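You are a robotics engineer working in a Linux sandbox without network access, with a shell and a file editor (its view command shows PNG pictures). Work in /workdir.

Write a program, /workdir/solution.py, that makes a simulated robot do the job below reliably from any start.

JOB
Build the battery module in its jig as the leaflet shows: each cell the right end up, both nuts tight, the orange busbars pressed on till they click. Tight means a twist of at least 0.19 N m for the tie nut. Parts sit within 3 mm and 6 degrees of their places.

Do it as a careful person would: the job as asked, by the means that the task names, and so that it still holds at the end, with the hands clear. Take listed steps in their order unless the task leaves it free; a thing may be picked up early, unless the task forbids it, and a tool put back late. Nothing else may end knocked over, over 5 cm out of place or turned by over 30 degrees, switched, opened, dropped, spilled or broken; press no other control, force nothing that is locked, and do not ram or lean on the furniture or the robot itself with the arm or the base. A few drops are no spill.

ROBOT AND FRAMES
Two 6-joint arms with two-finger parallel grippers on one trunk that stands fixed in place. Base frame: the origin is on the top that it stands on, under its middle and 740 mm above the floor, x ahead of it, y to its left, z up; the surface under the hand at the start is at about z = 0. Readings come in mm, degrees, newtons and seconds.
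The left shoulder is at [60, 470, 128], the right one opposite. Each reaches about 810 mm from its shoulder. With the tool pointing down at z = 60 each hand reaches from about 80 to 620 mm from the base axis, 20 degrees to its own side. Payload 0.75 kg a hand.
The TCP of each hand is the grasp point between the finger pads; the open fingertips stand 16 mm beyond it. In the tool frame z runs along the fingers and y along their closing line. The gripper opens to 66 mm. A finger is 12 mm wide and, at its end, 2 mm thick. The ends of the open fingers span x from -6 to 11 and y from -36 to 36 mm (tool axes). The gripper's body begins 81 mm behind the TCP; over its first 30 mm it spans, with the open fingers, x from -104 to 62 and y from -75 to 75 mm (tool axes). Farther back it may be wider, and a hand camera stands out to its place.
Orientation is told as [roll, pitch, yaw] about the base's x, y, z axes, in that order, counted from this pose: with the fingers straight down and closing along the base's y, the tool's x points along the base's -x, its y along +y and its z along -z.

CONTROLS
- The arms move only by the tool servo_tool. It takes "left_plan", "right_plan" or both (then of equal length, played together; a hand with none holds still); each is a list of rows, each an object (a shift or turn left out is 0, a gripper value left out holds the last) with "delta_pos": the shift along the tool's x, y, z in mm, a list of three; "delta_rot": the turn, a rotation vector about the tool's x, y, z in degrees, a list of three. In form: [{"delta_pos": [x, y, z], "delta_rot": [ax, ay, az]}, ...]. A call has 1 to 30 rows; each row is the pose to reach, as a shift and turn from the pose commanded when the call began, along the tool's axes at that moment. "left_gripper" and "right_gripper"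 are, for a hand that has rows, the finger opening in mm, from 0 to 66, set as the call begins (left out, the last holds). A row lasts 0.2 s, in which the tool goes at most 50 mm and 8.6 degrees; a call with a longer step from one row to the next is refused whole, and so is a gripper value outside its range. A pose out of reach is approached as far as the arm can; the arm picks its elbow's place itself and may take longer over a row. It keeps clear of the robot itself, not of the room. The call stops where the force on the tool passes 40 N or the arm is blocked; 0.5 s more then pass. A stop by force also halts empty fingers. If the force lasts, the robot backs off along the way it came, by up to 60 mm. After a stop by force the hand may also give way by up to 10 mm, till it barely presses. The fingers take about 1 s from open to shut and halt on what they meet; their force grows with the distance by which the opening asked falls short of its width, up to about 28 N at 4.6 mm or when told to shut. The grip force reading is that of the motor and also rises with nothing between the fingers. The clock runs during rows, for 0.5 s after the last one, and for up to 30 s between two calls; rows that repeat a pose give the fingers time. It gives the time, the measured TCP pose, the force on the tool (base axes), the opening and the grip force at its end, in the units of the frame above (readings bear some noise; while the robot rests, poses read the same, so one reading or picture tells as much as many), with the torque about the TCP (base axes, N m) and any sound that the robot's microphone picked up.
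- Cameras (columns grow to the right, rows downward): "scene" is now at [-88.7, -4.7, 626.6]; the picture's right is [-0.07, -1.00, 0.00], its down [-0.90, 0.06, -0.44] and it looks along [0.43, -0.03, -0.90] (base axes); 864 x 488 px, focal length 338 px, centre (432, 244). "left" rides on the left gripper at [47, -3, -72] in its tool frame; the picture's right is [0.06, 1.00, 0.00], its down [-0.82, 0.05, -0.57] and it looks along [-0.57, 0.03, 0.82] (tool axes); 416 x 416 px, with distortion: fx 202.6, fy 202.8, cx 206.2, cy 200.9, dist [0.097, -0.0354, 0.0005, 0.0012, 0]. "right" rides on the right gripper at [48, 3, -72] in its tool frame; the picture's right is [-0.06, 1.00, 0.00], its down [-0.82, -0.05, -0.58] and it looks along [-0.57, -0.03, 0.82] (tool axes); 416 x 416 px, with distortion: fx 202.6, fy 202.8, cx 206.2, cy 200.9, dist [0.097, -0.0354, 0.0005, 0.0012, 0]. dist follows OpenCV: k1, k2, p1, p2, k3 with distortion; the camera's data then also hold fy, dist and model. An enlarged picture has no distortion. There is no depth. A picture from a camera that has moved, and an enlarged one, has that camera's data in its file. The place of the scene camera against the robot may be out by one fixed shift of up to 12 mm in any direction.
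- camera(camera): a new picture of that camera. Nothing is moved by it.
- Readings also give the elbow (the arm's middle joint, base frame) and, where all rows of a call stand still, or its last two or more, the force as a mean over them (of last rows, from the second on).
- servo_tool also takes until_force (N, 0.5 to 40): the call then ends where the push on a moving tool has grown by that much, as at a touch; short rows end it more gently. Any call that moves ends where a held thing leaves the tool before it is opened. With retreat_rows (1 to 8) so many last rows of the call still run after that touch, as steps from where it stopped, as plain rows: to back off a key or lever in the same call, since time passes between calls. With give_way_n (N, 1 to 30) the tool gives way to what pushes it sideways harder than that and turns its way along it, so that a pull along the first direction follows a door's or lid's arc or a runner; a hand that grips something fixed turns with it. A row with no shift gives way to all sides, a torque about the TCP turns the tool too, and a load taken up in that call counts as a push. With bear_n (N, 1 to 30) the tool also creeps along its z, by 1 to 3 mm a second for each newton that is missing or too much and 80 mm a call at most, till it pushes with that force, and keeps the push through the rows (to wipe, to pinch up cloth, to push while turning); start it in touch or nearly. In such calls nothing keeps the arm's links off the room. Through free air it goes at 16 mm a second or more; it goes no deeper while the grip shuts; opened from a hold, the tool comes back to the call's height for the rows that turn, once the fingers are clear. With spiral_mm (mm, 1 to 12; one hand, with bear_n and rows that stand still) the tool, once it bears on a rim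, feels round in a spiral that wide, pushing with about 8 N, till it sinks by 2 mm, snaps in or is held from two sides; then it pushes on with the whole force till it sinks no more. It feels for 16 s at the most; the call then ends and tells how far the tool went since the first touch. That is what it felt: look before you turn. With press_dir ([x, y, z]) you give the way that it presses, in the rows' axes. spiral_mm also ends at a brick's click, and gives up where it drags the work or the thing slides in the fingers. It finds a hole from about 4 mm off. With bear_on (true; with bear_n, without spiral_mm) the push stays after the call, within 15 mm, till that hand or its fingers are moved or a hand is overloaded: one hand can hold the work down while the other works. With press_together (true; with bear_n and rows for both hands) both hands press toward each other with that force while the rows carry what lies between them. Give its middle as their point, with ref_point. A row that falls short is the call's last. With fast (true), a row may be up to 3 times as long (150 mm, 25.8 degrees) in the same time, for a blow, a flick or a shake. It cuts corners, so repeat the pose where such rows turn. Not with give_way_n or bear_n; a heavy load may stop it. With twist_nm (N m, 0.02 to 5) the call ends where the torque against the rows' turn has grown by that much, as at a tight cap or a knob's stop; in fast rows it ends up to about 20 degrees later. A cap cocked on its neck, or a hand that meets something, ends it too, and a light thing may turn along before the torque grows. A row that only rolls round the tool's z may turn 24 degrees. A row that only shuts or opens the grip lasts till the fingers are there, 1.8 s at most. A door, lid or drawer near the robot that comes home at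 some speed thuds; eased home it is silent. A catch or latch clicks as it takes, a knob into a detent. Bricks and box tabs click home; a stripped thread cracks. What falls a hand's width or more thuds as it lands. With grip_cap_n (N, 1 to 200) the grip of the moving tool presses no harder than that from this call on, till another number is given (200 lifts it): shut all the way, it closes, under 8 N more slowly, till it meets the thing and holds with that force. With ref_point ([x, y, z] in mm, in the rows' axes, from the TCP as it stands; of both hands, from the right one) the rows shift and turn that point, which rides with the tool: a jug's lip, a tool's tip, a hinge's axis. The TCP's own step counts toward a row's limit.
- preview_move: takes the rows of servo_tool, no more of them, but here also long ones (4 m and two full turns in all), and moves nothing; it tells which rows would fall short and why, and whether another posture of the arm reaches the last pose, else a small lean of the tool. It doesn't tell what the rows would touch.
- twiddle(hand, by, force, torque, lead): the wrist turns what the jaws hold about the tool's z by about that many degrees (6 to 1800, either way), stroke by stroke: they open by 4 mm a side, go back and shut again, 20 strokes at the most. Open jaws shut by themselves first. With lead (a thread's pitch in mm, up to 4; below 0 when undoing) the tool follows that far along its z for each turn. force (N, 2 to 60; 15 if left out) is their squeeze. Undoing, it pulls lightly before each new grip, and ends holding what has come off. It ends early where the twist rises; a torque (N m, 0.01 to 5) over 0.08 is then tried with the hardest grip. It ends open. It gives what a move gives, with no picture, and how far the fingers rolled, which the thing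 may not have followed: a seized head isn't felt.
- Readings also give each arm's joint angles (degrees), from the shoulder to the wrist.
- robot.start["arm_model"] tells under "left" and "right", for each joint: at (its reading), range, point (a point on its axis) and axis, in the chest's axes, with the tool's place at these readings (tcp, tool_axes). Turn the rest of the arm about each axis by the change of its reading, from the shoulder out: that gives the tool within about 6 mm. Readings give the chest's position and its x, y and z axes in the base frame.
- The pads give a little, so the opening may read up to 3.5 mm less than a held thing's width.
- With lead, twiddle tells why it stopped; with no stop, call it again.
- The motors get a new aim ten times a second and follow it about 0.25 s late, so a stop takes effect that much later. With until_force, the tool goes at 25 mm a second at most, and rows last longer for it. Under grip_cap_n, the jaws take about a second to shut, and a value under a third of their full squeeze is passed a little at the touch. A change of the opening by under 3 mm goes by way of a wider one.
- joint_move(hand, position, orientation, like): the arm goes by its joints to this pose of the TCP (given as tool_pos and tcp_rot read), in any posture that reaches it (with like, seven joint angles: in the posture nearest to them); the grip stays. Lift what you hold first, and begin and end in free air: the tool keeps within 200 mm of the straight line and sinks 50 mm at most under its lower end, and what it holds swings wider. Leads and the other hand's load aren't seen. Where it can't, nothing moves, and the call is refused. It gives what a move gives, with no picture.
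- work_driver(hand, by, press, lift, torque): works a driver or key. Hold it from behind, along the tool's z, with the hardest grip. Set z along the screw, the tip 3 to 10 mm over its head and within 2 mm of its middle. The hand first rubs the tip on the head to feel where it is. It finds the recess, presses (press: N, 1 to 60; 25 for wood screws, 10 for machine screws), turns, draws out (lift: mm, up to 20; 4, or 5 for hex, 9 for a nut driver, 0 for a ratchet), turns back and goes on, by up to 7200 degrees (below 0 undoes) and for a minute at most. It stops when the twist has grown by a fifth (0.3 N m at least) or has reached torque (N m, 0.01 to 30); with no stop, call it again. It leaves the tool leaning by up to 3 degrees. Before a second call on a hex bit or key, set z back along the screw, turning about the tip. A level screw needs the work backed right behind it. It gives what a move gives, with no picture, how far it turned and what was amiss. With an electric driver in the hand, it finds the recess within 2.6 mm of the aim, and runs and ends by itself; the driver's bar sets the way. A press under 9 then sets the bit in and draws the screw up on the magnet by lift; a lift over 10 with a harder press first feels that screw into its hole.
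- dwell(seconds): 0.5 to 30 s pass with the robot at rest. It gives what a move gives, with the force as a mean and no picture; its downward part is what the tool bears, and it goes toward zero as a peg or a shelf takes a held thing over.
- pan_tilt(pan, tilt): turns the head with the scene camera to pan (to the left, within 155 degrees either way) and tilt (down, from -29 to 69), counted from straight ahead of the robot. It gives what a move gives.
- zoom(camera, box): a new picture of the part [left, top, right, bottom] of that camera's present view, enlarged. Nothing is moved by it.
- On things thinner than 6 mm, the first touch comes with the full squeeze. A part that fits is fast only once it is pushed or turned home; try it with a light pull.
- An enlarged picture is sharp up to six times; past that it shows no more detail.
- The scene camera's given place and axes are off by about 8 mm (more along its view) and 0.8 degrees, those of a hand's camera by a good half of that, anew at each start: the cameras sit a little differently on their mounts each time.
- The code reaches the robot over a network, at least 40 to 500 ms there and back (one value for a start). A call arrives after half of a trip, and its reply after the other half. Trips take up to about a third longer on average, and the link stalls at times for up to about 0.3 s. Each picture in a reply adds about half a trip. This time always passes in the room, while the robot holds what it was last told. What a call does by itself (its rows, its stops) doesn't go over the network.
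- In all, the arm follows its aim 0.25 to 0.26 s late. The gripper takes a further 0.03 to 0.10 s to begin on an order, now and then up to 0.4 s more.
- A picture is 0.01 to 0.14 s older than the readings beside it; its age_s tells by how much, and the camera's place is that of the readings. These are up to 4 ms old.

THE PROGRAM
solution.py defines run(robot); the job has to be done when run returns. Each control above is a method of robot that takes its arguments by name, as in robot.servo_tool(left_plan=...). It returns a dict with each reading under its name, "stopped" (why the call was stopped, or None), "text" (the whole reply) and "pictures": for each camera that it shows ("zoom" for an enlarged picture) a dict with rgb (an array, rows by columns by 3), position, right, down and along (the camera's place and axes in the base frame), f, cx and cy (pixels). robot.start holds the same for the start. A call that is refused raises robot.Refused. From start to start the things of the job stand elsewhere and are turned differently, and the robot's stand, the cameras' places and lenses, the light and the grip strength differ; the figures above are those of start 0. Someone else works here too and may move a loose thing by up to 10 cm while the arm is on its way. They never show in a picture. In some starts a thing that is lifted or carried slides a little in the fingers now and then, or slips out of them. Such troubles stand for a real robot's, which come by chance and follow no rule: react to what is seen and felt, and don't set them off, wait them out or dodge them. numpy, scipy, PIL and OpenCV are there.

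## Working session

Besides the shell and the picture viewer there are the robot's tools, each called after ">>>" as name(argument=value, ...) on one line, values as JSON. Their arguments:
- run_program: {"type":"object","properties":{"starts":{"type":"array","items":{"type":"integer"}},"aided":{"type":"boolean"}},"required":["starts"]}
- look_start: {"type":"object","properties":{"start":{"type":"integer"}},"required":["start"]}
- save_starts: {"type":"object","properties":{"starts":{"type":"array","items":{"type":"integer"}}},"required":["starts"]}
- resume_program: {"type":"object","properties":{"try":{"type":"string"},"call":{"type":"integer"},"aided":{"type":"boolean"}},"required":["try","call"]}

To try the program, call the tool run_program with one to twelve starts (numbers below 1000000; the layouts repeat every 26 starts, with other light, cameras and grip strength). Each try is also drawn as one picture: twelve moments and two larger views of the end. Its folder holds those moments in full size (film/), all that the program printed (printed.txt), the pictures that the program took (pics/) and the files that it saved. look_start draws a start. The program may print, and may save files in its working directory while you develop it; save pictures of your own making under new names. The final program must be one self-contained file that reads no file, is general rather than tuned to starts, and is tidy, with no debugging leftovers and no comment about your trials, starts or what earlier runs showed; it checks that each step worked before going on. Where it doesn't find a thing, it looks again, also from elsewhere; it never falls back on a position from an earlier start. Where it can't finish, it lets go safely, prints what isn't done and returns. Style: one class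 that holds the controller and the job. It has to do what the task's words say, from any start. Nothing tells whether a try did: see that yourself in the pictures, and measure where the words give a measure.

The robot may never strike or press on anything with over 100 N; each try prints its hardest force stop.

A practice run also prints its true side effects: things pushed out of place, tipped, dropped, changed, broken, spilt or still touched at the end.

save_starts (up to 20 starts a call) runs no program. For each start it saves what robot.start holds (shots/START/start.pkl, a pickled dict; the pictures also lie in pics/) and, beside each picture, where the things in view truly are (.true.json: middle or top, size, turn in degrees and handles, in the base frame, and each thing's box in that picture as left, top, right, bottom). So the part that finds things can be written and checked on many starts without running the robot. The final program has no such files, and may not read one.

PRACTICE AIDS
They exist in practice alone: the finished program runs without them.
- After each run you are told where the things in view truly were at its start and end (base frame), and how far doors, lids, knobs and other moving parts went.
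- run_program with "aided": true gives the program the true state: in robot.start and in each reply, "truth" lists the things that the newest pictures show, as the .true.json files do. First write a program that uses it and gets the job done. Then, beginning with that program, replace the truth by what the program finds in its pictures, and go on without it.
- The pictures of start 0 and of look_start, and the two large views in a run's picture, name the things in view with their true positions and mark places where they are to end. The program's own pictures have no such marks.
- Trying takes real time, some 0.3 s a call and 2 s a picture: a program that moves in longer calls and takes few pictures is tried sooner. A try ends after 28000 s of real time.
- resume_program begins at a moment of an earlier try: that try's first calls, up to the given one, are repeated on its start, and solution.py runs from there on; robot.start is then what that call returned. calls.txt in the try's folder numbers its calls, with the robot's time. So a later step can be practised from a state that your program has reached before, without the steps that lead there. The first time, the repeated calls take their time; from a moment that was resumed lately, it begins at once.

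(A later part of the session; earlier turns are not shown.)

>>> run_program(starts=[182,183,184,185,186,187,188,189,190,191])

```text
start 182: the program ran to its end; ended at 1620 s after 917 calls; force stops 0; side effects: none; picture: runs/051_start182/film.png
truly, at the start (base frame, mm): lower cell holder middle [97.0, -242.0, 47.0], turned -122.0 degrees; cooling plate middle [425.0, 291.0, 21.0], turned 95.0 degrees; upper cell holder middle [307.0, -385.0, 7.0], turned -107.0 degrees; module cell middle [252.0, 269.0, 39.0], turned -98.0 degrees; module cell middle [212.0, 319.0, 39.0], turned -51.0 degrees; module cell middle [200.0, 231.0, 39.0], turned -4.0 degrees; module cell middle [303.0, 306.0, 39.0], turned 43.0 degrees; module cell middle [285.0, 175.0, 39.0], turned 90.0 degrees; module cell middle [194.0, 188.0, 39.0], turned 137.0 degrees; module cell middle [240.0, 182.0, 39.0], turned -176.0 degrees; module cell middle [206.0, 275.0, 39.0], turned -129.0 degrees; module cell middle [246.0, 225.0, 39.0], turned -82.0 degrees; module cell middle [297.0, 263.0, 39.0], turned -35.0 degrees; module cell middle [257.0, 312.0, 39.0], turned 12.0 degrees; module cell middle [291.0, 219.0, 39.0], turned 59.0 degrees; insulated busbar middle [389.0, 51.0, 17.0], turned -81.0 degrees
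truly, at the end (base frame, mm): lower cell holder middle [272.0, -40.0, 57.0], turned -90.0 degrees; cooling plate middle [271.0, -39.0, 53.0], turned 91.0 degrees; upper cell holder middle [272.0, -40.0, 82.0], turned -90.0 degrees; module cell middle [253.0, 25.0, 49.0], turned 73.0 degrees; module cell middle [254.0, -52.0, 49.0], turned 170.0 degrees; module cell middle [254.0, -1.0, 49.0], turned 40.0 degrees; module cell middle [253.0, -79.0, 49.0], turned 0.0 degrees; module cell middle [254.0, -105.0, 49.0], turned 95.0 degrees; module cell middle [254.0, -27.0, 49.0], turned -35.0 degrees; module cell middle [289.0, -26.0, 49.0], turned -31.0 degrees; module cell middle [290.0, -104.0, 49.0], turned -51.0 degrees; insulated busbar middle [271.0, 12.0, 97.0], turned -90.0 degrees; insulated busbar middle [272.0, -40.0, 97.0], turned -90.0 degrees; insulated busbar middle [272.0, -92.0, 97.0], turned -90.0 degrees; tie nut middle [272.0, 66.0, 97.0], turned 13.0 degrees; tie nut middle [272.0, -146.0, 97.0], turned 123.0 degrees
Trouble with a minus-up cell: dropped on purpose.
Trouble with a plus-up cell: dropped on purpose.
Trouble with a plus-up cell: the left arm did not get where it was sent.
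The module is built.
calls 917 t=1619.5 real=1564 cpu=99

start 183: the program ran to its end; ended at 1466 s after 996 calls; force stops 0; side effects: none; picture: runs/051_start183/film.png
truly, at the start (base frame, mm): lower cell holder middle [86.0, -235.0, 47.0], turned -106.0 degrees; cooling plate middle [115.0, 138.0, 21.0], turned -82.0 degrees; upper cell holder middle [308.0, -268.0, 7.0], turned 109.0 degrees; module cell middle [397.0, 362.0, 39.0], turned -77.0 degrees; module cell middle [342.0, 395.0, 39.0], turned -30.0 degrees; module cell middle [362.0, 309.0, 39.0], turned 17.0 degrees; module cell middle [432.0, 415.0, 39.0], turned 64.0 degrees; module cell middle [461.0, 287.0, 39.0], turned 111.0 degrees; module cell middle [372.0, 266.0, 39.0], turned 158.0 degrees; module cell middle [416.0, 276.0, 39.0], turned -155.0 degrees; module cell middle [352.0, 352.0, 39.0], turned -108.0 degrees; module cell middle [406.0, 319.0, 39.0], turned -61.0 degrees; module cell middle [441.0, 372.0, 39.0], turned -14.0 degrees; module cell middle [387.0, 405.0, 39.0], turned 33.0 degrees; module cell middle [451.0, 329.0, 39.0], turned 80.0 degrees; insulated busbar middle [408.0, 143.0, 17.0], turned -91.0 degrees
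truly, at the end (base frame, mm): lower cell holder middle [272.0, 60.0, 57.0], turned -90.0 degrees; cooling plate middle [271.0, 59.0, 53.0], turned -90.0 degrees; upper cell holder middle [272.0, 60.0, 82.0], turned 90.0 degrees; module cell middle [254.0, 74.0, 49.0], turned -168.0 degrees; module cell middle [290.0, 73.0, 49.0], turned 20.0 degrees; module cell middle [290.0, -5.0, 49.0], turned -73.0 degrees; module cell middle [290.0, 99.0, 49.0], turned -26.0 degrees; module cell middle [290.0, 125.0, 49.0], turned 111.0 degrees; module cell middle [254.0, 21.0, 49.0], turned 68.0 degrees; module cell middle [254.0, -5.0, 49.0], turned 120.0 degrees; module cell middle [255.0, 47.0, 49.0], turned 102.0 degrees; module cell middle [290.0, 21.0, 49.0], turned -149.0 degrees; module cell middle [254.0, 125.0, 49.0], turned -103.0 degrees; module cell middle [254.0, 99.0, 49.0], turned -55.0 degrees; module cell middle [290.0, 47.0, 49.0], turned -11.0 degrees; insulated busbar middle [272.0, 112.0, 97.0], turned -90.0 degrees
Trouble with a minus-up cell: dropped on purpose.
Trouble with a plus-up cell: dropped on purpose.
Trouble with a tie nut: it is not in the hand.
The module is built.
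calls 996 t=1465.7 real=1496 cpu=89

start 184: the program ran to its end; ended at 1695 s after 903 calls; force stops 0; side effects: none; picture: runs/051_start184/film.png
truly, at the start (base frame, mm): lower cell holder middle [61.0, -183.0, 47.0], turned 109.0 degrees; cooling plate middle [346.0, 263.0, 21.0], turned 74.0 degrees; upper cell holder middle [319.0, -435.0, 7.0], turned 4.0 degrees; module cell middle [103.0, 253.0, 39.0], turned -80.0 degrees; module cell middle [50.0, 288.0, 39.0], turned -33.0 degrees; module cell middle [65.0, 201.0, 39.0], turned 14.0 degrees; module cell middle [140.0, 304.0, 39.0], turned 61.0 degrees; module cell middle [163.0, 174.0, 39.0], turned 108.0 degrees; module cell middle [73.0, 158.0, 39.0], turned 155.0 degrees; module cell middle [118.0, 166.0, 39.0], turned -158.0 degrees; module cell middle [57.0, 245.0, 39.0], turned -111.0 degrees; module cell middle [110.0, 210.0, 39.0], turned -64.0 degrees; module cell middle [148.0, 261.0, 39.0], turned -17.0 degrees; module cell middle [95.0, 296.0, 39.0], turned 30.0 degrees; module cell middle [156.0, 218.0, 39.0], turned 77.0 degrees; insulated busbar middle [400.0, 44.0, 17.0], turned -92.0 degrees
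truly, at the end (base frame, mm): lower cell holder middle [222.0, -40.0, 57.0], turned -90.0 degrees; cooling plate middle [222.0, -41.0, 53.0], turned 90.0 degrees; upper cell holder middle [222.0, -40.0, 82.0], turned 90.0 degrees; module cell middle [204.0, 24.0, 49.0], turned 51.0 degrees; module cell middle [204.0, -54.0, 49.0], turned -137.0 degrees; module cell middle [204.0, -2.0, 49.0], turned -70.0 degrees; module cell middle [204.0, -80.0, 49.0], turned 18.0 degrees; module cell middle [204.0, -106.0, 49.0], turned -88.0 degrees; module cell middle [204.0, -28.0, 49.0], turned 87.0 degrees; module cell middle [240.0, -105.0, 49.0], turned 168.0 degrees; insulated busbar middle [222.0, 12.0, 97.0], turned -90.0 degrees; insulated busbar middle [222.0, -40.0, 98.0], turned -90.0 degrees; insulated busbar middle [222.0, -92.0, 97.0], turned -90.0 degrees; tie nut middle [222.0, -146.0, 97.0], turned -32.0 degrees; tie nut middle [222.0, 66.0, 97.0], turned -140.0 degrees; graded cell tray middle [106.0, 231.0, 12.0], turned -80.0 degrees
Trouble with a minus-up cell: dropped on purpose.
Trouble with a plus-up cell: dropped on purpose.
The module is built.
calls 903 t=1695.0 real=1634 cpu=108

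start 185: the program ran to its end; ended at 1641 s after 962 calls; force stops 0; side effects: none; picture: runs/051_start185/film.png
truly, at the start (base frame, mm): lower cell holder middle [171.0, -234.0, 47.0], turned 95.0 degrees; cooling plate middle [308.0, 568.0, 21.0], turned 146.0 degrees; upper cell holder middle [312.0, -359.0, 7.0], turned -89.0 degrees; module cell middle [342.0, 345.0, 39.0], turned -61.0 degrees; module cell middle [280.0, 361.0, 39.0], turned -14.0 degrees; module cell middle [323.0, 284.0, 39.0], turned 33.0 degrees; module cell middle [360.0, 406.0, 39.0], turned 80.0 degrees; module cell middle [425.0, 291.0, 39.0], turned 127.0 degrees; module cell middle [344.0, 246.0, 39.0], turned 174.0 degrees; module cell middle [384.0, 268.0, 39.0], turned -139.0 degrees; module cell middle [301.0, 323.0, 39.0], turned -92.0 degrees; module cell middle [363.0, 307.0, 39.0], turned -45.0 degrees; module cell middle [382.0, 368.0, 39.0], turned 2.0 degrees; module cell middle [320.0, 384.0, 39.0], turned 49.0 degrees; module cell middle [403.0, 329.0, 39.0], turned 96.0 degrees; insulated busbar middle [399.0, 112.0, 17.0], turned -83.0 degrees
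truly, at the end (base frame, mm): lower cell holder middle [272.0, 60.0, 57.0], turned -90.0 degrees; cooling plate middle [273.0, 59.0, 53.0], turned 90.0 degrees; upper cell holder middle [272.0, 60.0, 82.0], turned -90.0 degrees; module cell middle [290.0, 72.0, 49.0], turned -36.0 degrees; module cell middle [254.0, 124.0, 49.0], turned 76.0 degrees; module cell middle [290.0, -5.0, 49.0], turned -149.0 degrees; module cell middle [290.0, 99.0, 49.0], turned -90.0 degrees; module cell middle [254.0, 72.0, 49.0], turned 37.0 degrees; module cell middle [254.0, 20.0, 49.0], turned 83.0 degrees; module cell middle [254.0, -6.0, 49.0], turned 132.0 degrees; module cell middle [254.0, 47.0, 49.0], turned -2.0 degrees; module cell middle [290.0, 20.0, 49.0], turned -134.0 degrees; module cell middle [290.0, 125.0, 49.0], turned -87.0 degrees; module cell middle [254.0, 98.0, 49.0], turned 139.0 degrees; module cell middle [290.0, 46.0, 49.0], turned 8.0 degrees; insulated busbar middle [272.0, 112.0, 97.0], turned -89.0 degrees
Trouble with a minus-up cell: dropped on purpose.
Trouble with a plus-up cell: dropped on purpose.
Trouble with a plus-up cell: it was set down and needs a new look.
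Trouble with the cooling plate: it is not where it was seen.
Trouble with the cooling plate: it is not where it was seen.
Trouble with a tie nut: it is not where it was seen.
The module is built.
calls 962 t=1640.6 real=1572 cpu=102

start 186: the program ran to its end; ended at 951 s after 545 calls; force stops 8, the hardest at 64 N; side effects: none; picture: runs/051_start186/film.png
truly, at the start (base frame, mm): lower cell holder middle [129.0, -291.0, 47.0], turned -174.0 degrees; cooling plate middle [492.0, 367.0, 21.0], turned -162.0 degrees; upper cell holder middle [314.0, -363.0, 7.0], turned -92.0 degrees; module cell middle [179.0, 228.0, 39.0], turned -119.0 degrees; module cell middle [160.0, 289.0, 39.0], turned -72.0 degrees; module cell middle [118.0, 212.0, 39.0], turned -25.0 degrees; module cell middle [241.0, 244.0, 39.0], turned 22.0 degrees; module cell middle [177.0, 129.0, 39.0], turned 69.0 degrees; module cell middle [96.0, 174.0, 39.0], turned 116.0 degrees; module cell middle [137.0, 151.0, 39.0], turned 163.0 degrees; module cell middle [139.0, 250.0, 39.0], turned -150.0 degrees; module cell middle [158.0, 190.0, 39.0], turned -103.0 degrees; module cell middle [219.0, 206.0, 39.0], turned -56.0 degrees; module cell middle [201.0, 267.0, 39.0], turned -9.0 degrees; module cell middle [198.0, 167.0, 39.0], turned 38.0 degrees; insulated busbar middle [374.0, 144.0, 17.0], turned -77.0 degrees
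truly, at the end (base frame, mm): lower cell holder middle [272.0, -41.0, 57.0], turned -90.0 degrees; cooling plate middle [492.0, 367.0, 21.0], turned -162.0 degrees; upper cell holder middle [314.0, -363.0, 7.0], turned -92.0 degrees; module cell middle [290.0, -28.0, 49.0], turned 52.0 degrees; module cell middle [255.0, 25.0, 49.0], turned 158.0 degrees; module cell middle [116.0, 212.0, 39.0], turned -24.0 degrees; module cell middle [241.0, 250.0, 40.0], turned 28.0 degrees; module cell middle [244.0, 181.0, 10.0], turned 151.0 degrees; module cell middle [255.0, -28.0, 49.0], turned -12.0 degrees; module cell middle [136.0, 152.0, 39.0], turned 164.0 degrees; module cell middle [136.0, 251.0, 39.0], turned -149.0 degrees; module cell middle [255.0, -80.0, 49.0], turned 126.0 degrees; module cell middle [291.0, -80.0, 49.0], turned -7.0 degrees; module cell middle [197.0, 268.0, 39.0], turned -8.0 degrees; module cell middle [197.0, 169.0, 39.0], turned 42.0 degrees; insulated busbar middle [374.0, 144.0, 17.0], turned -77.0 degrees
Trouble with a minus-up cell: dropped on purpose.
Trouble with a minus-up cell: it is not where it was seen.
Trouble with a minus-up cell: something is in the way of the left hand.
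Trouble with a minus-up cell: the left arm did not get where it was sent.
Trouble with a minus-up cell: something is in the way of the left hand.
Trouble with a minus-up cell: something is in the way of the left hand.
Trouble with a minus-up cell: the left arm did not get where it was sent.
Trouble with a minus-up cell: the left arm did not get where it was sent.
Trouble with a minus-up cell: the left arm did not get where it was sent.
Trouble with a minus-up cell: the left arm did not get where it was sent.
Trouble with a minus-up cell: something is in the way of the left hand.
Not done: a minus-up cell, a plus-up cell, a plus-up cell, a plus-up cell, a plus-up cell, a plus-up cell, a plus-up cell, the cooling plate, the upper holder, a tie nut, a tie nut, a busbar, a busbar, a busbar
calls 545 t=951.0 real=910 cpu=77

start 187: the program ran to its end; ended at 1649 s after 996 calls; force stops 0; side effects: none; picture: runs/051_start187/film.png
truly, at the start (base frame, mm): lower cell holder middle [131.0, -293.0, 47.0], turned 142.0 degrees; cooling plate middle [524.0, 340.0, 21.0], turned 129.0 degrees; upper cell holder middle [326.0, -263.0, 7.0], turned -80.0 degrees; module cell middle [270.0, 346.0, 39.0], turned -92.0 degrees; module cell middle [225.0, 391.0, 39.0], turned -45.0 degrees; module cell middle [222.0, 303.0, 39.0], turned 2.0 degrees; module cell middle [317.0, 388.0, 39.0], turned 49.0 degrees; module cell middle [313.0, 256.0, 39.0], turned 96.0 degrees; module cell middle [221.0, 259.0, 39.0], turned 143.0 degrees; module cell middle [267.0, 258.0, 39.0], turned -170.0 degrees; module cell middle [224.0, 347.0, 39.0], turned -123.0 degrees; module cell middle [268.0, 302.0, 39.0], turned -76.0 degrees; module cell middle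 [316.0, 344.0, 39.0], turned -29.0 degrees; module cell middle [271.0, 390.0, 39.0], turned 18.0 degrees; module cell middle [314.0, 300.0, 39.0], turned 65.0 degrees; insulated busbar middle [389.0, 131.0, 17.0], turned -84.0 degrees
truly, at the end (base frame, mm): lower cell holder middle [272.0, 60.0, 57.0], turned -90.0 degrees; cooling plate middle [271.0, 60.0, 53.0], turned 90.0 degrees; upper cell holder middle [272.0, 60.0, 82.0], turned -90.0 degrees; module cell middle [254.0, 73.0, 49.0], turned -3.0 degrees; module cell middle [254.0, 125.0, 49.0], turned 143.0 degrees; module cell middle [254.0, 47.0, 49.0], turned 111.0 degrees; module cell middle [290.0, 99.0, 49.0], turned 142.0 degrees; module cell middle [290.0, 125.0, 49.0], turned 129.0 degrees; module cell middle [254.0, 21.0, 49.0], turned -106.0 degrees; module cell middle [254.0, -5.0, 49.0], turned -101.0 degrees; module cell middle [290.0, 21.0, 49.0], turned 32.0 degrees; module cell middle [290.0, 72.0, 49.0], turned 121.0 degrees; module cell middle [254.0, 99.0, 49.0], turned 107.0 degrees; module cell middle [290.0, -5.0, 49.0], turned 95.0 degrees; insulated busbar middle [272.0, 112.0, 97.0], turned -90.0 degrees; insulated busbar middle [272.0, 60.0, 97.0], turned -89.0 degrees
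Trouble with a minus-up cell: dropped on purpose.
Trouble with a plus-up cell: dropped on purpose.
The module is built.
calls 996 t=1648.7 real=1628 cpu=118

start 188: the program ran to its end; ended at 1380 s after 886 calls; force stops 0; side effects: none; picture: runs/051_start188/film.png
truly, at the start (base frame, mm): lower cell holder middle [89.0, -309.0, 47.0], turned 150.0 degrees; cooling plate middle [146.0, 197.0, 21.0], turned 67.0 degrees; upper cell holder middle [352.0, -341.0, 7.0], turned -97.0 degrees; module cell middle [331.0, 261.0, 39.0], turned -75.0 degrees; module cell middle [275.0, 292.0, 39.0], turned -28.0 degrees; module cell middle [297.0, 207.0, 39.0], turned 19.0 degrees; module cell middle [364.0, 315.0, 39.0], turned 66.0 degrees; module cell middle [397.0, 188.0, 39.0], turned 113.0 degrees; module cell middle [308.0, 164.0, 39.0], turned 160.0 degrees; module cell middle [353.0, 176.0, 39.0], turned -153.0 degrees; module cell middle [286.0, 250.0, 39.0], turned -106.0 degrees; module cell middle [342.0, 219.0, 39.0], turned -59.0 degrees; module cell middle [375.0, 273.0, 39.0], turned -12.0 degrees; module cell middle [319.0, 304.0, 39.0], turned 35.0 degrees; module cell middle [386.0, 230.0, 39.0], turned 82.0 degrees; insulated busbar middle [410.0, 40.0, 17.0], turned -96.0 degrees
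truly, at the end (base frame, mm): lower cell holder middle [272.0, -40.0, 57.0], turned -90.0 degrees; cooling plate middle [272.0, -41.0, 53.0], turned -90.0 degrees; upper cell holder middle [272.0, -40.0, 82.0], turned -90.0 degrees; module cell middle [290.0, -28.0, 49.0], turned -164.0 degrees; module cell middle [254.0, 24.0, 49.0], turned 82.0 degrees; module cell middle [290.0, -106.0, 49.0], turned 29.0 degrees; module cell middle [290.0, -2.0, 49.0], turned -23.0 degrees; module cell middle [290.0, -80.0, 49.0], turned 37.0 degrees; module cell middle [254.0, -80.0, 49.0], turned 70.0 degrees; module cell middle [253.0, -105.0, 49.0], turned 117.0 degrees; module cell middle [253.0, -53.0, 49.0], turned 98.0 degrees; module cell middle [254.0, -28.0, 49.0], turned -150.0 degrees; module cell middle [290.0, 24.0, 49.0], turned -102.0 degrees; module cell middle [254.0, -1.0, 49.0], turned -118.0 degrees; module cell middle [290.0, -54.0, 49.0], turned -10.0 degrees; insulated busbar middle [272.0, -92.0, 97.0], turned -90.0 degrees
Trouble with a minus-up cell: dropped on purpose.
Trouble with a plus-up cell: dropped on purpose.
The module is built.
calls 886 t=1380.4 real=1435 cpu=82

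start 189: the program ran to its end; ended at 1335 s after 893 calls; force stops 0; side effects: none; picture: runs/051_start189/film.png
truly, at the start (base frame, mm): lower cell holder middle [225.0, -368.0, 47.0], turned 114.0 degrees; cooling plate middle [50.0, 236.0, 21.0], turned 92.0 degrees; upper cell holder middle [358.0, -311.0, 7.0], turned -94.0 degrees; module cell middle [331.0, 318.0, 39.0], turned -119.0 degrees; module cell middle [312.0, 379.0, 39.0], turned -72.0 degrees; module cell middle [270.0, 302.0, 39.0], turned -25.0 degrees; module cell middle [393.0, 334.0, 39.0], turned 22.0 degrees; module cell middle [329.0, 219.0, 39.0], turned 69.0 degrees; module cell middle [248.0, 263.0, 39.0], turned 116.0 degrees; module cell middle [288.0, 241.0, 39.0], turned 163.0 degrees; module cell middle [291.0, 340.0, 39.0], turned -150.0 degrees; module cell middle [310.0, 280.0, 39.0], turned -103.0 degrees; module cell middle [371.0, 296.0, 39.0], turned -56.0 degrees; module cell middle [353.0, 356.0, 39.0], turned -9.0 degrees; module cell middle [350.0, 257.0, 39.0], turned 38.0 degrees; insulated busbar middle [435.0, 111.0, 17.0], turned -87.0 degrees
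truly, at the end (base frame, mm): lower cell holder middle [272.0, 10.0, 57.0], turned -90.0 degrees; cooling plate middle [272.0, 10.0, 53.0], turned 90.0 degrees; upper cell holder middle [272.0, 10.0, 82.0], turned -91.0 degrees; module cell middle [254.0, 75.0, 49.0], turned 92.0 degrees; module cell middle [290.0, 75.0, 49.0], turned 17.0 degrees; module cell middle [254.0, -4.0, 49.0], turned 124.0 degrees; module cell middle [254.0, 49.0, 49.0], turned -68.0 degrees; module cell middle [254.0, -30.0, 49.0], turned -21.0 degrees; module cell middle [290.0, -30.0, 49.0], turned -75.0 degrees; module cell middle [253.0, -56.0, 49.0], turned 54.0 degrees; module cell middle [290.0, -3.0, 49.0], turned -1.0 degrees; module cell middle [254.0, 23.0, 49.0], turned -70.0 degrees; module cell middle [290.0, 22.0, 49.0], turned -146.0 degrees; module cell middle [290.0, 48.0, 49.0], turned -147.0 degrees; module cell middle [289.0, -56.0, 49.0], turned -52.0 degrees; insulated busbar middle [272.0, 62.0, 97.0], turned -91.0 degrees
Trouble with a minus-up cell: dropped on purpose.
Trouble with a plus-up cell: dropped on purpose.
The module is built.
calls 893 t=1335.2 real=1352 cpu=76

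start 190: the program ran to its end; ended at 1626 s after 881 calls; force stops 0; side effects: bm cell8 on the floor; picture: runs/051_start190/film.png
truly, at the start (base frame, mm): lower cell holder middle [138.0, -308.0, 47.0], turned -155.0 degrees; cooling plate middle [392.0, 297.0, 21.0], turned -114.0 degrees; upper cell holder middle [315.0, -328.0, 7.0], turned -90.0 degrees; module cell middle [243.0, 319.0, 39.0], turned -93.0 degrees; module cell middle [199.0, 366.0, 39.0], turned -46.0 degrees; module cell middle [194.0, 278.0, 39.0], turned 1.0 degrees; module cell middle [291.0, 361.0, 39.0], turned 48.0 degrees; module cell middle [284.0, 229.0, 39.0], turned 95.0 degrees; module cell middle [192.0, 234.0, 39.0], turned 142.0 degrees; module cell middle [238.0, 231.0, 39.0], turned -171.0 degrees; module cell middle [197.0, 322.0, 39.0], turned -124.0 degrees; module cell middle [240.0, 275.0, 39.0], turned -77.0 degrees; module cell middle [289.0, 317.0, 39.0], turned -30.0 degrees; module cell middle [245.0, 363.0, 39.0], turned 17.0 degrees; module cell middle [286.0, 273.0, 39.0], turned 64.0 degrees; insulated busbar middle [409.0, 129.0, 17.0], turned -90.0 degrees
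truly, at the end (base frame, mm): lower cell holder middle [272.0, 10.0, 57.0], turned -90.0 degrees; cooling plate middle [392.0, 297.0, 21.0], turned -114.0 degrees; upper cell holder middle [315.0, -328.0, 7.0], turned -90.0 degrees; module cell middle [254.0, 74.0, 49.0], turned 15.0 degrees; module cell middle [291.0, 74.0, 49.0], turned 120.0 degrees; module cell middle [254.0, -4.0, 49.0], turned 126.0 degrees; module cell middle [290.0, -4.0, 49.0], turned 139.0 degrees; module cell middle [255.0, -30.0, 49.0], turned -87.0 degrees; module cell middle [291.0, -30.0, 49.0], turned -88.0 degrees; module cell middle [254.0, -56.0, 49.0], turned 39.0 degrees; module cell middle [158.0, -371.0, -729.0], turned 52.0 degrees; module cell middle [254.0, 23.0, 49.0], turned 34.0 degrees; module cell middle [291.0, 22.0, 49.0], turned 77.0 degrees; module cell middle [254.0, 48.0, 49.0], turned 128.0 degrees; module cell middle [290.0, -56.0, 49.0], turned 134.0 degrees; insulated busbar middle [409.0, 129.0, 17.0], turned -90.0 degrees
Trouble with a minus-up cell: dropped on purpose.
Trouble with a minus-up cell: it is not where it was seen.
Trouble with a plus-up cell: dropped on purpose.
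Trouble with a plus-up cell: it is not where it was seen.
Trouble with a plus-up cell: none was found standing.
Trouble with a plus-up cell: none was found standing.
Trouble with a plus-up cell: none was found standing.
Trouble with a plus-up cell: none was found standing.
Trouble with a plus-up cell: none was found standing.
Trouble with a plus-up cell: none was found standing.
Trouble with a plus-up cell: none was found standing.
Trouble with a plus-up cell: none was found standing.
Trouble with a plus-up cell: none was found standing.
Trouble with a plus-up cell: none was found standing.
Not done: a plus-up cell, the cooling plate, the upper holder, a tie nut, a tie nut, a busbar, a busbar, a busbar
calls 881 t=1626.4 real=1284 cpu=129

start 191: the program ran to its end; ended at 1080 s after 536 calls; force stops 0; side effects: none; picture: runs/051_start191/film.png
truly, at the start (base frame, mm): lower cell holder middle [36.0, -247.0, 47.0], turned -124.0 degrees; cooling plate middle [278.0, 429.0, 21.0], turned -133.0 degrees; upper cell holder middle [231.0, -347.0, 7.0], turned -75.0 degrees; module cell middle [126.0, 212.0, 39.0], turned -64.0 degrees; module cell middle [65.0, 231.0, 39.0], turned -17.0 degrees; module cell middle [104.0, 152.0, 39.0], turned 30.0 degrees; module cell middle [148.0, 272.0, 39.0], turned 77.0 degrees; module cell middle [206.0, 153.0, 39.0], turned 124.0 degrees; module cell middle [124.0, 112.0, 39.0], turned 171.0 degrees; module cell middle [165.0, 133.0, 39.0], turned -142.0 degrees; module cell middle [85.0, 191.0, 39.0], turned -95.0 degrees; module cell middle [146.0, 172.0, 39.0], turned -48.0 degrees; module cell middle [167.0, 232.0, 39.0], turned -1.0 degrees; module cell middle [106.0, 251.0, 39.0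], turned 46.0 degrees; module cell middle [187.0, 193.0, 39.0], turned 93.0 degrees; insulated busbar middle [336.0, 70.0, 17.0], turned -78.0 degrees
truly, at the end (base frame, mm): lower cell holder middle [222.0, -40.0, 57.0], turned -90.0 degrees; cooling plate middle [278.0, 429.0, 21.0], turned -133.0 degrees; upper cell holder middle [231.0, -347.0, 7.0], turned -75.0 degrees; module cell middle [204.0, -28.0, 49.0], turned 86.0 degrees; module cell middle [205.0, 25.0, 49.0], turned 134.0 degrees; module cell middle [104.0, 152.0, 39.0], turned 30.0 degrees; module cell middle [148.0, 272.0, 39.0], turned 77.0 degrees; module cell middle [204.0, -80.0, 49.0], turned 150.0 degrees; module cell middle [-117.0, -95.0, 11.0], turned 18.0 degrees; module cell middle [165.0, 133.0, 39.0], turned -142.0 degrees; module cell middle [85.0, 191.0, 39.0], turned -95.0 degrees; module cell middle [240.0, -80.0, 49.0], turned -138.0 degrees; module cell middle [240.0, -28.0, 49.0], turned 129.0 degrees; module cell middle [106.0, 251.0, 39.0], turned 46.0 degrees; module cell middle [187.0, 193.0, 39.0], turned 93.0 degrees; insulated busbar middle [336.0, 70.0, 17.0], turned -78.0 degrees
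Trouble with a minus-up cell: dropped on purpose.
Trouble with a minus-up cell: none was found standing.
Trouble with a minus-up cell: none was found standing.
Trouble with a minus-up cell: none was found standing.
Trouble with a minus-up cell: none was found standing.
Trouble with a minus-up cell: none was found standing.
Trouble with a minus-up cell: none was found standing.
Trouble with a minus-up cell: none was found standing.
Trouble with a minus-up cell: none was found standing.
Trouble with a minus-up cell: none was found standing.
Trouble with a minus-up cell: none was found standing.
Not done: a minus-up cell, a plus-up cell, a plus-up cell, a plus-up cell, a plus-up cell, a plus-up cell, a plus-up cell, the cooling plate, the upper holder, a tie nut, a tie nut, a busbar, a busbar, a busbar
calls 536 t=1079.4 real=942 cpu=72
```

```bash
cd /workdir && grep -h "pressed\|verified.*busbar" runs/051_start184/log.txt | cut -c1-130; grep -h heard runs/051_start184/replies.txt | tail -4 | cut -c1-120; echo; grep -h "sees plate" runs/051_start185/log.txt | grep -B1 -A1 NO | cut -c1-130 | head -14; grep -h "found plate" runs/051_start185/log.txt; echo; grep -B3 "did not get" runs/051_start182/log.txt | cut -c1-200; grep -v heard runs/051_start182/replies.txt | cut -c1-260 | grep -v "twist\|torque" | head -3
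```

```text
[850] ** pressed -3 [ 0.92 -0.23 -1.83  0.07 -0.42  0.01]
[855] ** verified True busbar [ 0.42 -0.15 -1.37 -0.1   1.25  0.37] 0.5 -1.1
[874] ** pressed -3 [-1.14 -0.17 -1.31 -0.07  0.5  -0.14]
[879] ** verified True busbar [-1.35 -0.2   0.59  0.36  0.96 -0.55] 1.4 0.8
[894] ** pressed -3 [-1.08 -0.47 -0.18 -0.04  0.33 -0.05]
[895] ** pressed -8 [-0.83 -0.07 -1.19  0.04  0.64 -0.04]
[900] ** verified True busbar [-0.24 -0.18 -1.72  0.56 -0.1  -0.46] 0.4 -1.7
850 servo_tool None ['heard: snap']
874 servo_tool None ['heard: snap']
876 servo_tool None ['heard: pop']
895 servo_tool None ['heard: snap']

[16]    s sees plate28 ok n=230 share=1.00 surp=3.9 step=[-1.12 -4.04  4.41  0.73 -0.48  1.14]
[16]    s sees plate28 NO n=230 share=0.35 surp=0.4 step=[-0.03 -0.59  0.06  0.01 -0.   -1.21]
[16]    s sees plate28 NO n=230 share=0.20 surp=0.4 step=[ 0.1  -0.01  0.03  0.   -0.   -1.21]
[16]    s sees plate28 NO n=230 share=0.20 surp=0.4 step=[-0.12 -0.    0.03  0.01 -0.   -1.21]
[16]    s sees plate28 NO n=230 share=0.20 surp=0.2 step=[ 0.57  0.06  0.02 -0.   -0.    0.62]
[16]    s sees plate28 NO n=230 share=0.22 surp=1.0 step=[-0.06 -3.21 -0.18  0.   -0.   -1.22]
[16]    s sees plate28 NO n=230 share=0.20 surp=0.2 step=[ 0.2   0.02  0.02 -0.   -0.    0.64]
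[16]    s sees plate28 NO n=230 share=0.20 surp=0.2 step=[ 0.69  0.08  0.02 -0.    0.    0.6 ]
[16]    s sees plate28 NO n=230 share=0.33 surp=0.7 step=[ 0.2  -2.41  0.17 -0.   -0.    0.67]
[16]    s sees plate28 NO n=230 share=0.22 surp=0.8 step=[ 0.04 -2.32 -0.12  0.   -0.   -1.22]
[16]    s sees plate28 NO n=230 share=0.20 surp=0.4 step=[-0.45  0.02  0.02  0.   -0.01 -1.22]
[16]    s sees plate28 NO n=230 share=0.20 surp=0.4 step=[ 0.47  0.01  0.04  0.01 -0.   -1.22]
[16]    s sees plate28 NO n=126 share=0.48 surp=1.2 step=[ 1.47 -0.09 -1.55 -0.09  0.2  -1.35]
[16]    s sees plate28 ok n=125 share=0.63 surp=1.5 step=[ 2.    1.43 -2.1  -0.14  0.28 -1.35]
[16] found plate 1.83 [320. 574.   0.] 144
[508] found plate 0.95 [-76. 288.   0.] 90
[527] found plate 0.86 [310. 566.   0.] 147

[422] l move to [330.7 440.1 227.1] err=[-0.6   0.47 -3.2   0.19  0.14  0.11] F=[2.8, -0.4, -1.2] g=20.3 
[423] ** aside [ 160. -114.    0.] 5.0695126801844115 393 0
[425] l move to [183.1 -99.9 195.6] err=[ 32.55  13.2  106.13   3.3    2.53   2.47] F=[1.6, 16.4, -2.5] g=20.3 
[425] ** MISHAP a plus-up cell the left arm did not get where it was sent
425 servo_tool None ["left hand out of reach, approached as far as the arm can: row 4 (row 4: the arm would meet the robot's body; short by 11.0 mm and 2.0 degrees)"]
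```

```bash
cd /workdir && wc -l src/*.py && cat build.sh final.sh && grep -l "pop" runs/*/replies.txt | head -50
```

```text
   89 src/a_geom.py
   65 src/b2_fit.py
  224 src/b_vision.py
  198 src/c_parts.py
   75 src/d2_fallen.py
  146 src/d_kin.py
  315 src/e_core.py
  195 src/f_job.py
  414 src/g_steps.py
 1721 total
#!/bin/sh
# build.sh [tail files...] : concatenates the sources into solution.py
cd /workdir && cat src/a_geom.py src/b_vision.py src/b2_fit.py src/c_parts.py src/d_kin.py src/d2_fallen.py src/e_core.py src/f_job.py src/g_steps.py "$@" > solution.py && python -m py_compile solution.py
#!/bin/sh
# final.sh : the program without its development lines
cd /workdir && ./build.sh && grep -v '#dev$' solution.py > /tmp/final.py && cp /tmp/final.py solution.py && python -m py_compile solution.py && wc -l solution.py
runs/038_start6/replies.txt
runs/041_start53/replies.txt
runs/047_start131/replies.txt
runs/051_start183/replies.txt
runs/051_start184/replies.txt
```

```bash
cd /workdir && cat src/e_core.py
```

```text
class Assembler:
    """Estimates where everything is, steers the arms and does the job."""

    def __init__(self, robot):
        self.robot = robot
        self.bodies, self.cov = [], np.zeros((0, 0))
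        self.head = self.add_body('scene')
        self.arms = [self.add_arm(name, side) for name, side in (('left', 1), ('right', -1))]
        self.parts, self.spare, self.doubted, self.tried = [], [], [], []
        self.todo, self.built, self.placed, self.clicked = list(LEAFLET), {}, None, False
        self.stand = self.add_body('stand')
        for camera in [self.head] + [arm.camera for arm in self.arms]:
            camera.lens = make_view(robot.start['pictures'][camera.kind])
        self.take_in(robot.start)

    # ------------------------------------------------------------ the filter
    # A body has a pose T in its parent's frame and six entries in the filter: a shift and a turn.

    def add_body(self, kind, parent=None, T=None, doubt=np.zeros(6)):
        size = len(self.cov)
        body = Record(kind=kind, slot=slice(size, size + 6), shape=MODELS.get(kind), arm=None, floor=-99.0,
                      fallen=False)
        self.bodies.append(body)
        self.cov = np.pad(self.cov, (0, 6))
        self.put(body, parent, np.eye(4) if T is None else T, doubt)
        return body

    def add_arm(self, name, side):
        start = self.robot.start
        chain = make_chain(start['arm_model'][name], start['chest position'], LEAN_BACK if side > 0 else 60.0)
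        arm = Record(name=name, side=side, chain=chain, q=chain.rest, aim=chain.rest, load=None, opening=None,
                     parked=False, stopped=True, offsets=np.zeros(6),
                     lag=LAG.copy(), lag_cov=np.array([np.diag(doubt ** 2) for doubt in LAG_DOUBT]))
        arm.sense = np.sign(chain.axes[5] @ chain.tool[:3, 2])  # of the last joint, about the tool's z
        arm.base = self.add_body('base', doubt=[1.0, 1.0, 1.0, 0.1, 0.1, 0.1])
        arm.joints = self.add_body('joints', arm.base, doubt=np.full(6, 1.5))
        arm.joints.arm = arm
        arm.tool = self.add_body('tool', arm.joints, doubt=WOBBLE)
        arm.fingers = self.add_body('fingers', arm.tool)
        mount = inv(read_pose(start, name)) @ camera_pose(start['pictures'][name])
        arm.camera = self.add_body(name, arm.tool, mount, [4.5, 4.5, 5.0, 0.6, 0.6, 0.6])
        return arm

    def put(self, body, parent, T, doubt):
        """Forgets what was known about a body's pose and begins anew."""
        body.parent, body.T = parent, T
        self.cov[body.slot] = self.cov[:, body.slot] = 0.0
        self.loosen(body, doubt)

    def loosen(self, body, doubt, pivot=None):
        """The body may have moved by so much, turning about a point of its parent's frame or about its origin."""
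        rates = np.eye(6) if pivot is None else lever(body.T[:3, 3] - pivot)
        self.cov[body.slot, body.slot] += rates @ np.diag(np.square(doubt)) @ rates.T

    def locate(self, body):
        """A body's pose in the base frame, and its step for each entry of the filter."""
        if body is None:
            return np.eye(4), np.zeros((6, len(self.cov)))
        outer, rates = self.locate(body.parent)
        inner, own = forward(body.arm.chain, body.arm.q + body.arm.offsets) if body.arm else (body.T, np.eye(6))
        T = outer @ inner
        rates = lever(T[:3, 3] - outer[:3, 3]) @ rates
        rates[:, body.slot] += turned(outer[:3, :3]) @ own
        return T, rates

    def where(self, body):
        return self.locate(body)[0]

    def between(self, frame, body):
        """Like locate, but in the frame of another body."""
        (A, by_frame), (B, by_body) = self.locate(frame), self.locate(body)
        return inv(A) @ B, turned(A[:3, :3].T) @ (by_body - lever(B[:3, 3] - A[:3, 3]) @ by_frame)

    def hand_over(self, body, parent):
        """From now on the body moves with another parent."""
        T, rates = self.between(parent, body)
        change = np.eye(len(self.cov))
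        change[body.slot] = rates
        body.parent, body.T, self.cov = parent, T, change @ self.cov @ change.T

    def correct(self, rates, information, pull, noise):
        """Takes in a measurement of six values that change with the filter's entries at these rates."""
        shared = self.cov @ rates.T
        gain = shared @ np.linalg.inv(np.eye(6) + information @ (rates @ shared + noise))
        self.cov = self.cov - gain @ information @ shared.T
        self.cov = (self.cov + self.cov.T) / 2
        for body, step in zip(self.bodies, (gain @ pull).reshape(-1, 6)):
            if body.arm:
                body.arm.offsets = body.arm.offsets + step
            else:
                body.T = nudge(body.T, step)

    def moved_to(self, arm, T, near):
        """Notes a reading of the tool's pose; the part of its error that depends on the posture fades."""
        q = inverse(arm.chain, T, near)
        step = gap(T, forward(arm.chain, arm.q)[0])
        keep = np.exp(-(norm(step[:3]) + 2 * norm(step[3:])) / WOBBLE_RANGE)
        arm.q, arm.tool.T = q, nudge(np.eye(4), keep * gap(arm.tool.T, np.eye(4)))
        self.cov[arm.tool.slot] *= keep
        self.cov[:, arm.tool.slot] *= keep
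        self.loosen(arm.tool, WOBBLE * np.sqrt(1 - keep ** 2))

    # ------------------------------------------------------------ seeing

    def picture(self, camera, points=None):
        """A view from a camera, enlarged around the given points of the base frame."""
        box = [0, 0, *camera.lens.size.tolist()]
        if points is not None:
            box = frame_around(camera.lens, apply(inv(self.where(camera)), points), 5.0 if camera is self.head else 2.0)
        view = make_view(self.robot.zoom(camera=camera.kind, box=box)['pictures']['zoom'])
        view.camera = camera
        return view

    def in_sight(self, view, body, points):
        """Which of a body's points are in a view, with nothing else that is known in front of them."""
        camera, points = self.where(view.camera), apply(self.where(body), points)
        shown = in_picture(view, apply(inv(camera), points)) & (points[:, 2] > body.floor)
        for other in self.parts + [arm.fingers for arm in self.arms]:
            if other is not body and shown.any():
                inward = inv(self.where(other))
                eye, ends = apply(inward, camera[:3, 3]), apply(inward, points[shown])
                if other.kind == body.kind == 'busbar':  # an edge does not show against the same colour either
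                    ends = 2 * ends - eye
                shown[shown] = ~hidden(other.shape, eye, ends, 1.0)
        return shown

    def has_marks(self, view, body, T):
        """Whether a loose body that lies at T in the camera's axes has its colours at the right ends."""
        for points, red in body.shape.marks if body.parent is None else ():
            points = points[self.in_sight(view, body, points) & ~hidden(body.shape, inv(T)[:3, 3], points, -0.6)]
            if len(points) > 3 and (np.median(pixels_at(view, view.tints[..., RED], apply(T, points))) > 0.18) != red:
                return False
        return True

    def fit(self, view, body, within=None):
        """Looks for a body where it is expected in a view, or only within so many mm (across the view) and degrees."""
        expected, rates = self.between(view.camera, body)
        samples = facing(body.shape, inv(expected)[:3, 3])
        shown = self.in_sight(view, body, samples[0])
        if body.kind == 'plate' and body.parent and body.parent is view.camera.parent:  # seen end-on
            shown &= abs(samples[1][:, 0]) > 0.7
        samples = [column[shown] for column in samples]
        samples[4] |= body.fallen & (samples[3] != LIGHT)  # it shows little but its flanks
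        if samples[4].sum() < 14:
            return None
        noise = np.diag(np.square([0.1 + 0.0005 * norm(expected[:3, 3])] * 3 + [0.1] * 3))
        depth = np.outer(expected[:3, 3], expected[:3, 3])
        noise[:3, :3] += depth * (0.003 * (view.camera is self.head)) ** 2
        if body.kind == 'plate' and body.parent and body.parent.kind == 'tool':
            blind = [0, 9, 0, 9, 0, 9] if view.camera is self.head else [16, 0, 16, 0, 16, 0]  # side-on or end-on
            noise += turned(expected[:3, :3]) @ np.diag(blind) @ turned(expected[:3, :3]).T
        cov = rates @ self.cov @ rates.T + noise
        if within:
            cov = np.linalg.inv(np.linalg.inv(cov) + (np.eye(6) - np.pad(depth / depth.trace(), (0, 3))) / within ** 2)
        fit = fit_pose(view, samples, expected, cov, body.shape.bevel)
        fit.rates, fit.noise = rates, noise
        fit.good = (fit.share > LEAST_SHARE and fit.surprise < 5.5
                    and self.has_marks(view, body, nudge(expected, fit.step)))
        self.note_match(view, body, samples, expected, fit, fit.good)  #dev
        return fit

    def match(self, view, body, within=None):
        """Takes in what a view shows of a body: True if seen, False if not there, None if out of sight."""
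        fit = self.fit(view, body, within)
        if fit and fit.good:
            self.correct(fit.rates, fit.information, fit.pull, fit.noise)
        return fit and fit.good

    def around(self, part, margin=15.0):
        corners = part.shape.corners
        return apply(self.where(part), box(*np.c_[corners.min(0) - margin, corners.max(0) + margin]))

    def inspect(self, camera, part, points):
        """Whether a picture around some points shows a part; whatever else is near is matched too."""
        near = [other for other in self.parts if other is not part and other.kind != 'leaflet'
                and norm(self.where(other)[:3, 3] - points.mean(0)) < 170]
        landmarks = []
        if camera is self.head:
            self.loosen(camera, [1.5, 1.5, 1.5, 0.1, 0.1, 0.1])
            landmarks = [other for other in near if other.kind in ('jig', 'lower')]
        view = self.picture(camera, points)
        order = landmarks + [part] + [other for other in near if other not in landmarks]
        return [self.match(view, body) for body in order][len(landmarks)]

    # ------------------------------------------------------------ moving

    def take_in(self, reply):
        self.reply = reply
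        self.clicked |= any(word in reply['text'].partition('heard')[2] for word in ('snap', 'click'))
        for arm in self.arms:
            self.moved_to(arm, read_pose(reply, arm.name), np.array(reply[arm.name + '_joint angles'])[JOINTS])
            opening = reply[arm.name + '_grip_width']
            if arm.opening is None or abs(opening - arm.opening) > 0.2:
                arm.opening, arm.fingers.shape = opening, finger_model(opening)

    def call(self, control, **arguments):
        self.take_in(getattr(self.robot, control)(**arguments))
        return self.reply

    def as_read(self, arm, goal):
        """The pose that the arm reads when its tool truly is at the goal."""
        inner = inv(arm.base.T) @ goal @ inv(arm.tool.T)
        chain = Record(**{**vars(arm.chain), 'rest': arm.chain.rest - arm.offsets})
        return chain, inner

    def set_aim(self, arm):
        """Gives the arm a known aim again, about where it stands; rows count from the aim."""
        aim = self.lead(arm, arm.q, np.zeros(6)).clip(arm.chain.low, arm.chain.high)
        T = forward(arm.chain, aim)[0]
        angles = Rotation.from_matrix(T[:3, :3] @ DOWN).as_euler('xyz', degrees=True)
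        self.call('joint_move', hand=arm.name, position=T[:3, 3].tolist(), orientation=angles.tolist(),
                  like=np.insert(arm.q, 2, 0.0).tolist())
        arm.aim, arm.stopped = aim, False

    def play(self, arm, aims, opening=None):
        """Sends joint aims as rows; False if the arm was stopped on the way."""
        aims = within_steps(arm.chain, [arm.aim] + aims)
        grip = {} if opening is None else {arm.name + '_gripper': float(opening)}
        for first in range(0, len(aims), 20):
            inward, some = inv(forward(arm.chain, arm.aim)[0]), aims[first:first + 20]
            steps = [gap(inward @ forward(arm.chain, aim)[0], np.eye(4)) for aim in some]
            if not self.servo(arm, [row(step[:3], step[3:]) for step in steps], **grip):
                return False
            arm.aim = some[-1]
        return True

    def servo(self, arm, rows, **options):
        """One call of rows; after a stop, the arm's aim is where it stands."""
        reply = self.call('servo_tool', **{arm.name + '_plan': rows}, **options)
        stopped = reply['stopped'] or 'out of reach' in reply['text']
        if stopped:
            arm.aim, arm.stopped = arm.q, True
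        return not stopped

    def roll(self, arm, angle, **options):
        """Turns the tool about its z with the last joint alone; False if it was stopped."""
        aim, count = arm.aim + arm.sense * angle * np.eye(6)[5], int(abs(angle) / 20) + 1
        rows = [row(turn=angle * min(k / count, 1.0) * Z) for k in range(1, count + 2)]
        done = self.servo(arm, rows, **options)
        arm.aim = aim if done else arm.aim
        return done

    def lag_terms(self, arm, q, ways):
        return lag_terms(arm.chain, q, ways, KINDS[arm.load.kind].mass if arm.load else 0.0)

    def lead(self, arm, q, ways):
        """The aim at which joints that move these ways come to rest at q."""
        return q + (self.lag_terms(arm, q, ways) * arm.lag).sum(1)

    def follow(self, arm, path, opening=None, free=True):
        """Leads each joint along a path by as much as it trails; free moves also teach how much that is."""
        start, steps, arm.parked = arm.q, np.diff([arm.q] + path, axis=0), False
        ways = np.clip(steps * len(path) / 0.08, -1, 1)
        aims = [self.lead(arm, q, way) for q, way in zip([start] + path, [ways[0], *ways])]
        done = self.play(arm, aims + aims[-1:], opening)
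        self.note_move(arm, start, path[-1], ways[-1], free)  #dev
        if free and not done and arm.load and not self.holds(arm):
            raise RuntimeError('it has slipped out of the hand')
        if free and (not done or abs(path[-1] - arm.q).max() > 6):
            arm.stopped = True
            raise RuntimeError(f'the {arm.name} arm did not get where it was sent')
        touching = self.reply[arm.name + '_force'][2] > 11
        if free and touching and forward(arm.chain, arm.q)[0][2, 3] > forward(arm.chain, path[-1])[0][2, 3] + 5:
            raise RuntimeError(f'something is in the way of the {arm.name} hand')
        if free and not touching:
            terms = self.lag_terms(arm, arm.q, ways[-1])
            for lag, cov, term, miss in zip(arm.lag, arm.lag_cov, terms, path[-1] - arm.q):
                cov[0, 0] += 0.05 ** 2
                gain = cov @ term / (term @ cov @ term + 0.18 ** 2) * abs(term[2])
                lag += gain * np.clip(miss, -1.0, 1.0)
                cov -= np.outer(gain, term @ cov)

    def move(self, arm, goal, pace=20.0, free=True):
        """A straight move of the tool; one that is not free may touch something."""
        chain, inner = self.as_read(arm, goal)
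        self.follow(arm, straight(chain, arm.q, inner, pace), free=free)

    def lift(self, arm, height):
        """Up and out of touch."""
        self.move(arm, raised(self.where(arm.tool), height), 8.0, free=False)

    def settle(self, arm, goal, points, tolerance):
        """Moves again until some points of the tool's frame are where the goal has them."""
        for _ in range(8):
            miss = apply(self.where(arm.tool), points) - apply(goal, points)
            if np.linalg.norm(miss * (1, 1, 0.35), axis=1).max() < tolerance:
                return
            self.move(arm, goal)

    def travel(self, arm, goal, opening=None):
        """Up, across above everything on the table, and down."""
        if apply(goal, HAND)[:, :2].max() > FARTHEST:
            raise RuntimeError('it is too near a wall')
        if arm.stopped:
            self.set_aim(arm)
        chain, inner = self.as_read(arm, goal)
        load = [apply(arm.load.T, arm.load.shape.corners)] if arm.load else []
        points = np.vstack([arm.fingers.shape.corners] + load)

        def above(T):
            return raised(T, max(0.0, CLEAR_HEIGHT - apply(T, points)[:, 2].min()))
        up = straight(chain, arm.q, above(forward(chain, arm.q)[0]), 25.0)
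        over = posture(chain, above(inner))
        self.follow(arm, up + swing(chain, up[-1], over, points) + straight(chain, over, inner, 20.0), opening)

    def grip(self, arm, opening):
        self.play(arm, [arm.aim] * (5 if opening == 0 else 3), opening)

    def park(self, but=None):
        for arm in self.arms:
            if arm is not but and not arm.parked:
                self.travel(arm, hand_pose((330, 440 * arm.side, 230), 180))
                arm.parked = True
```

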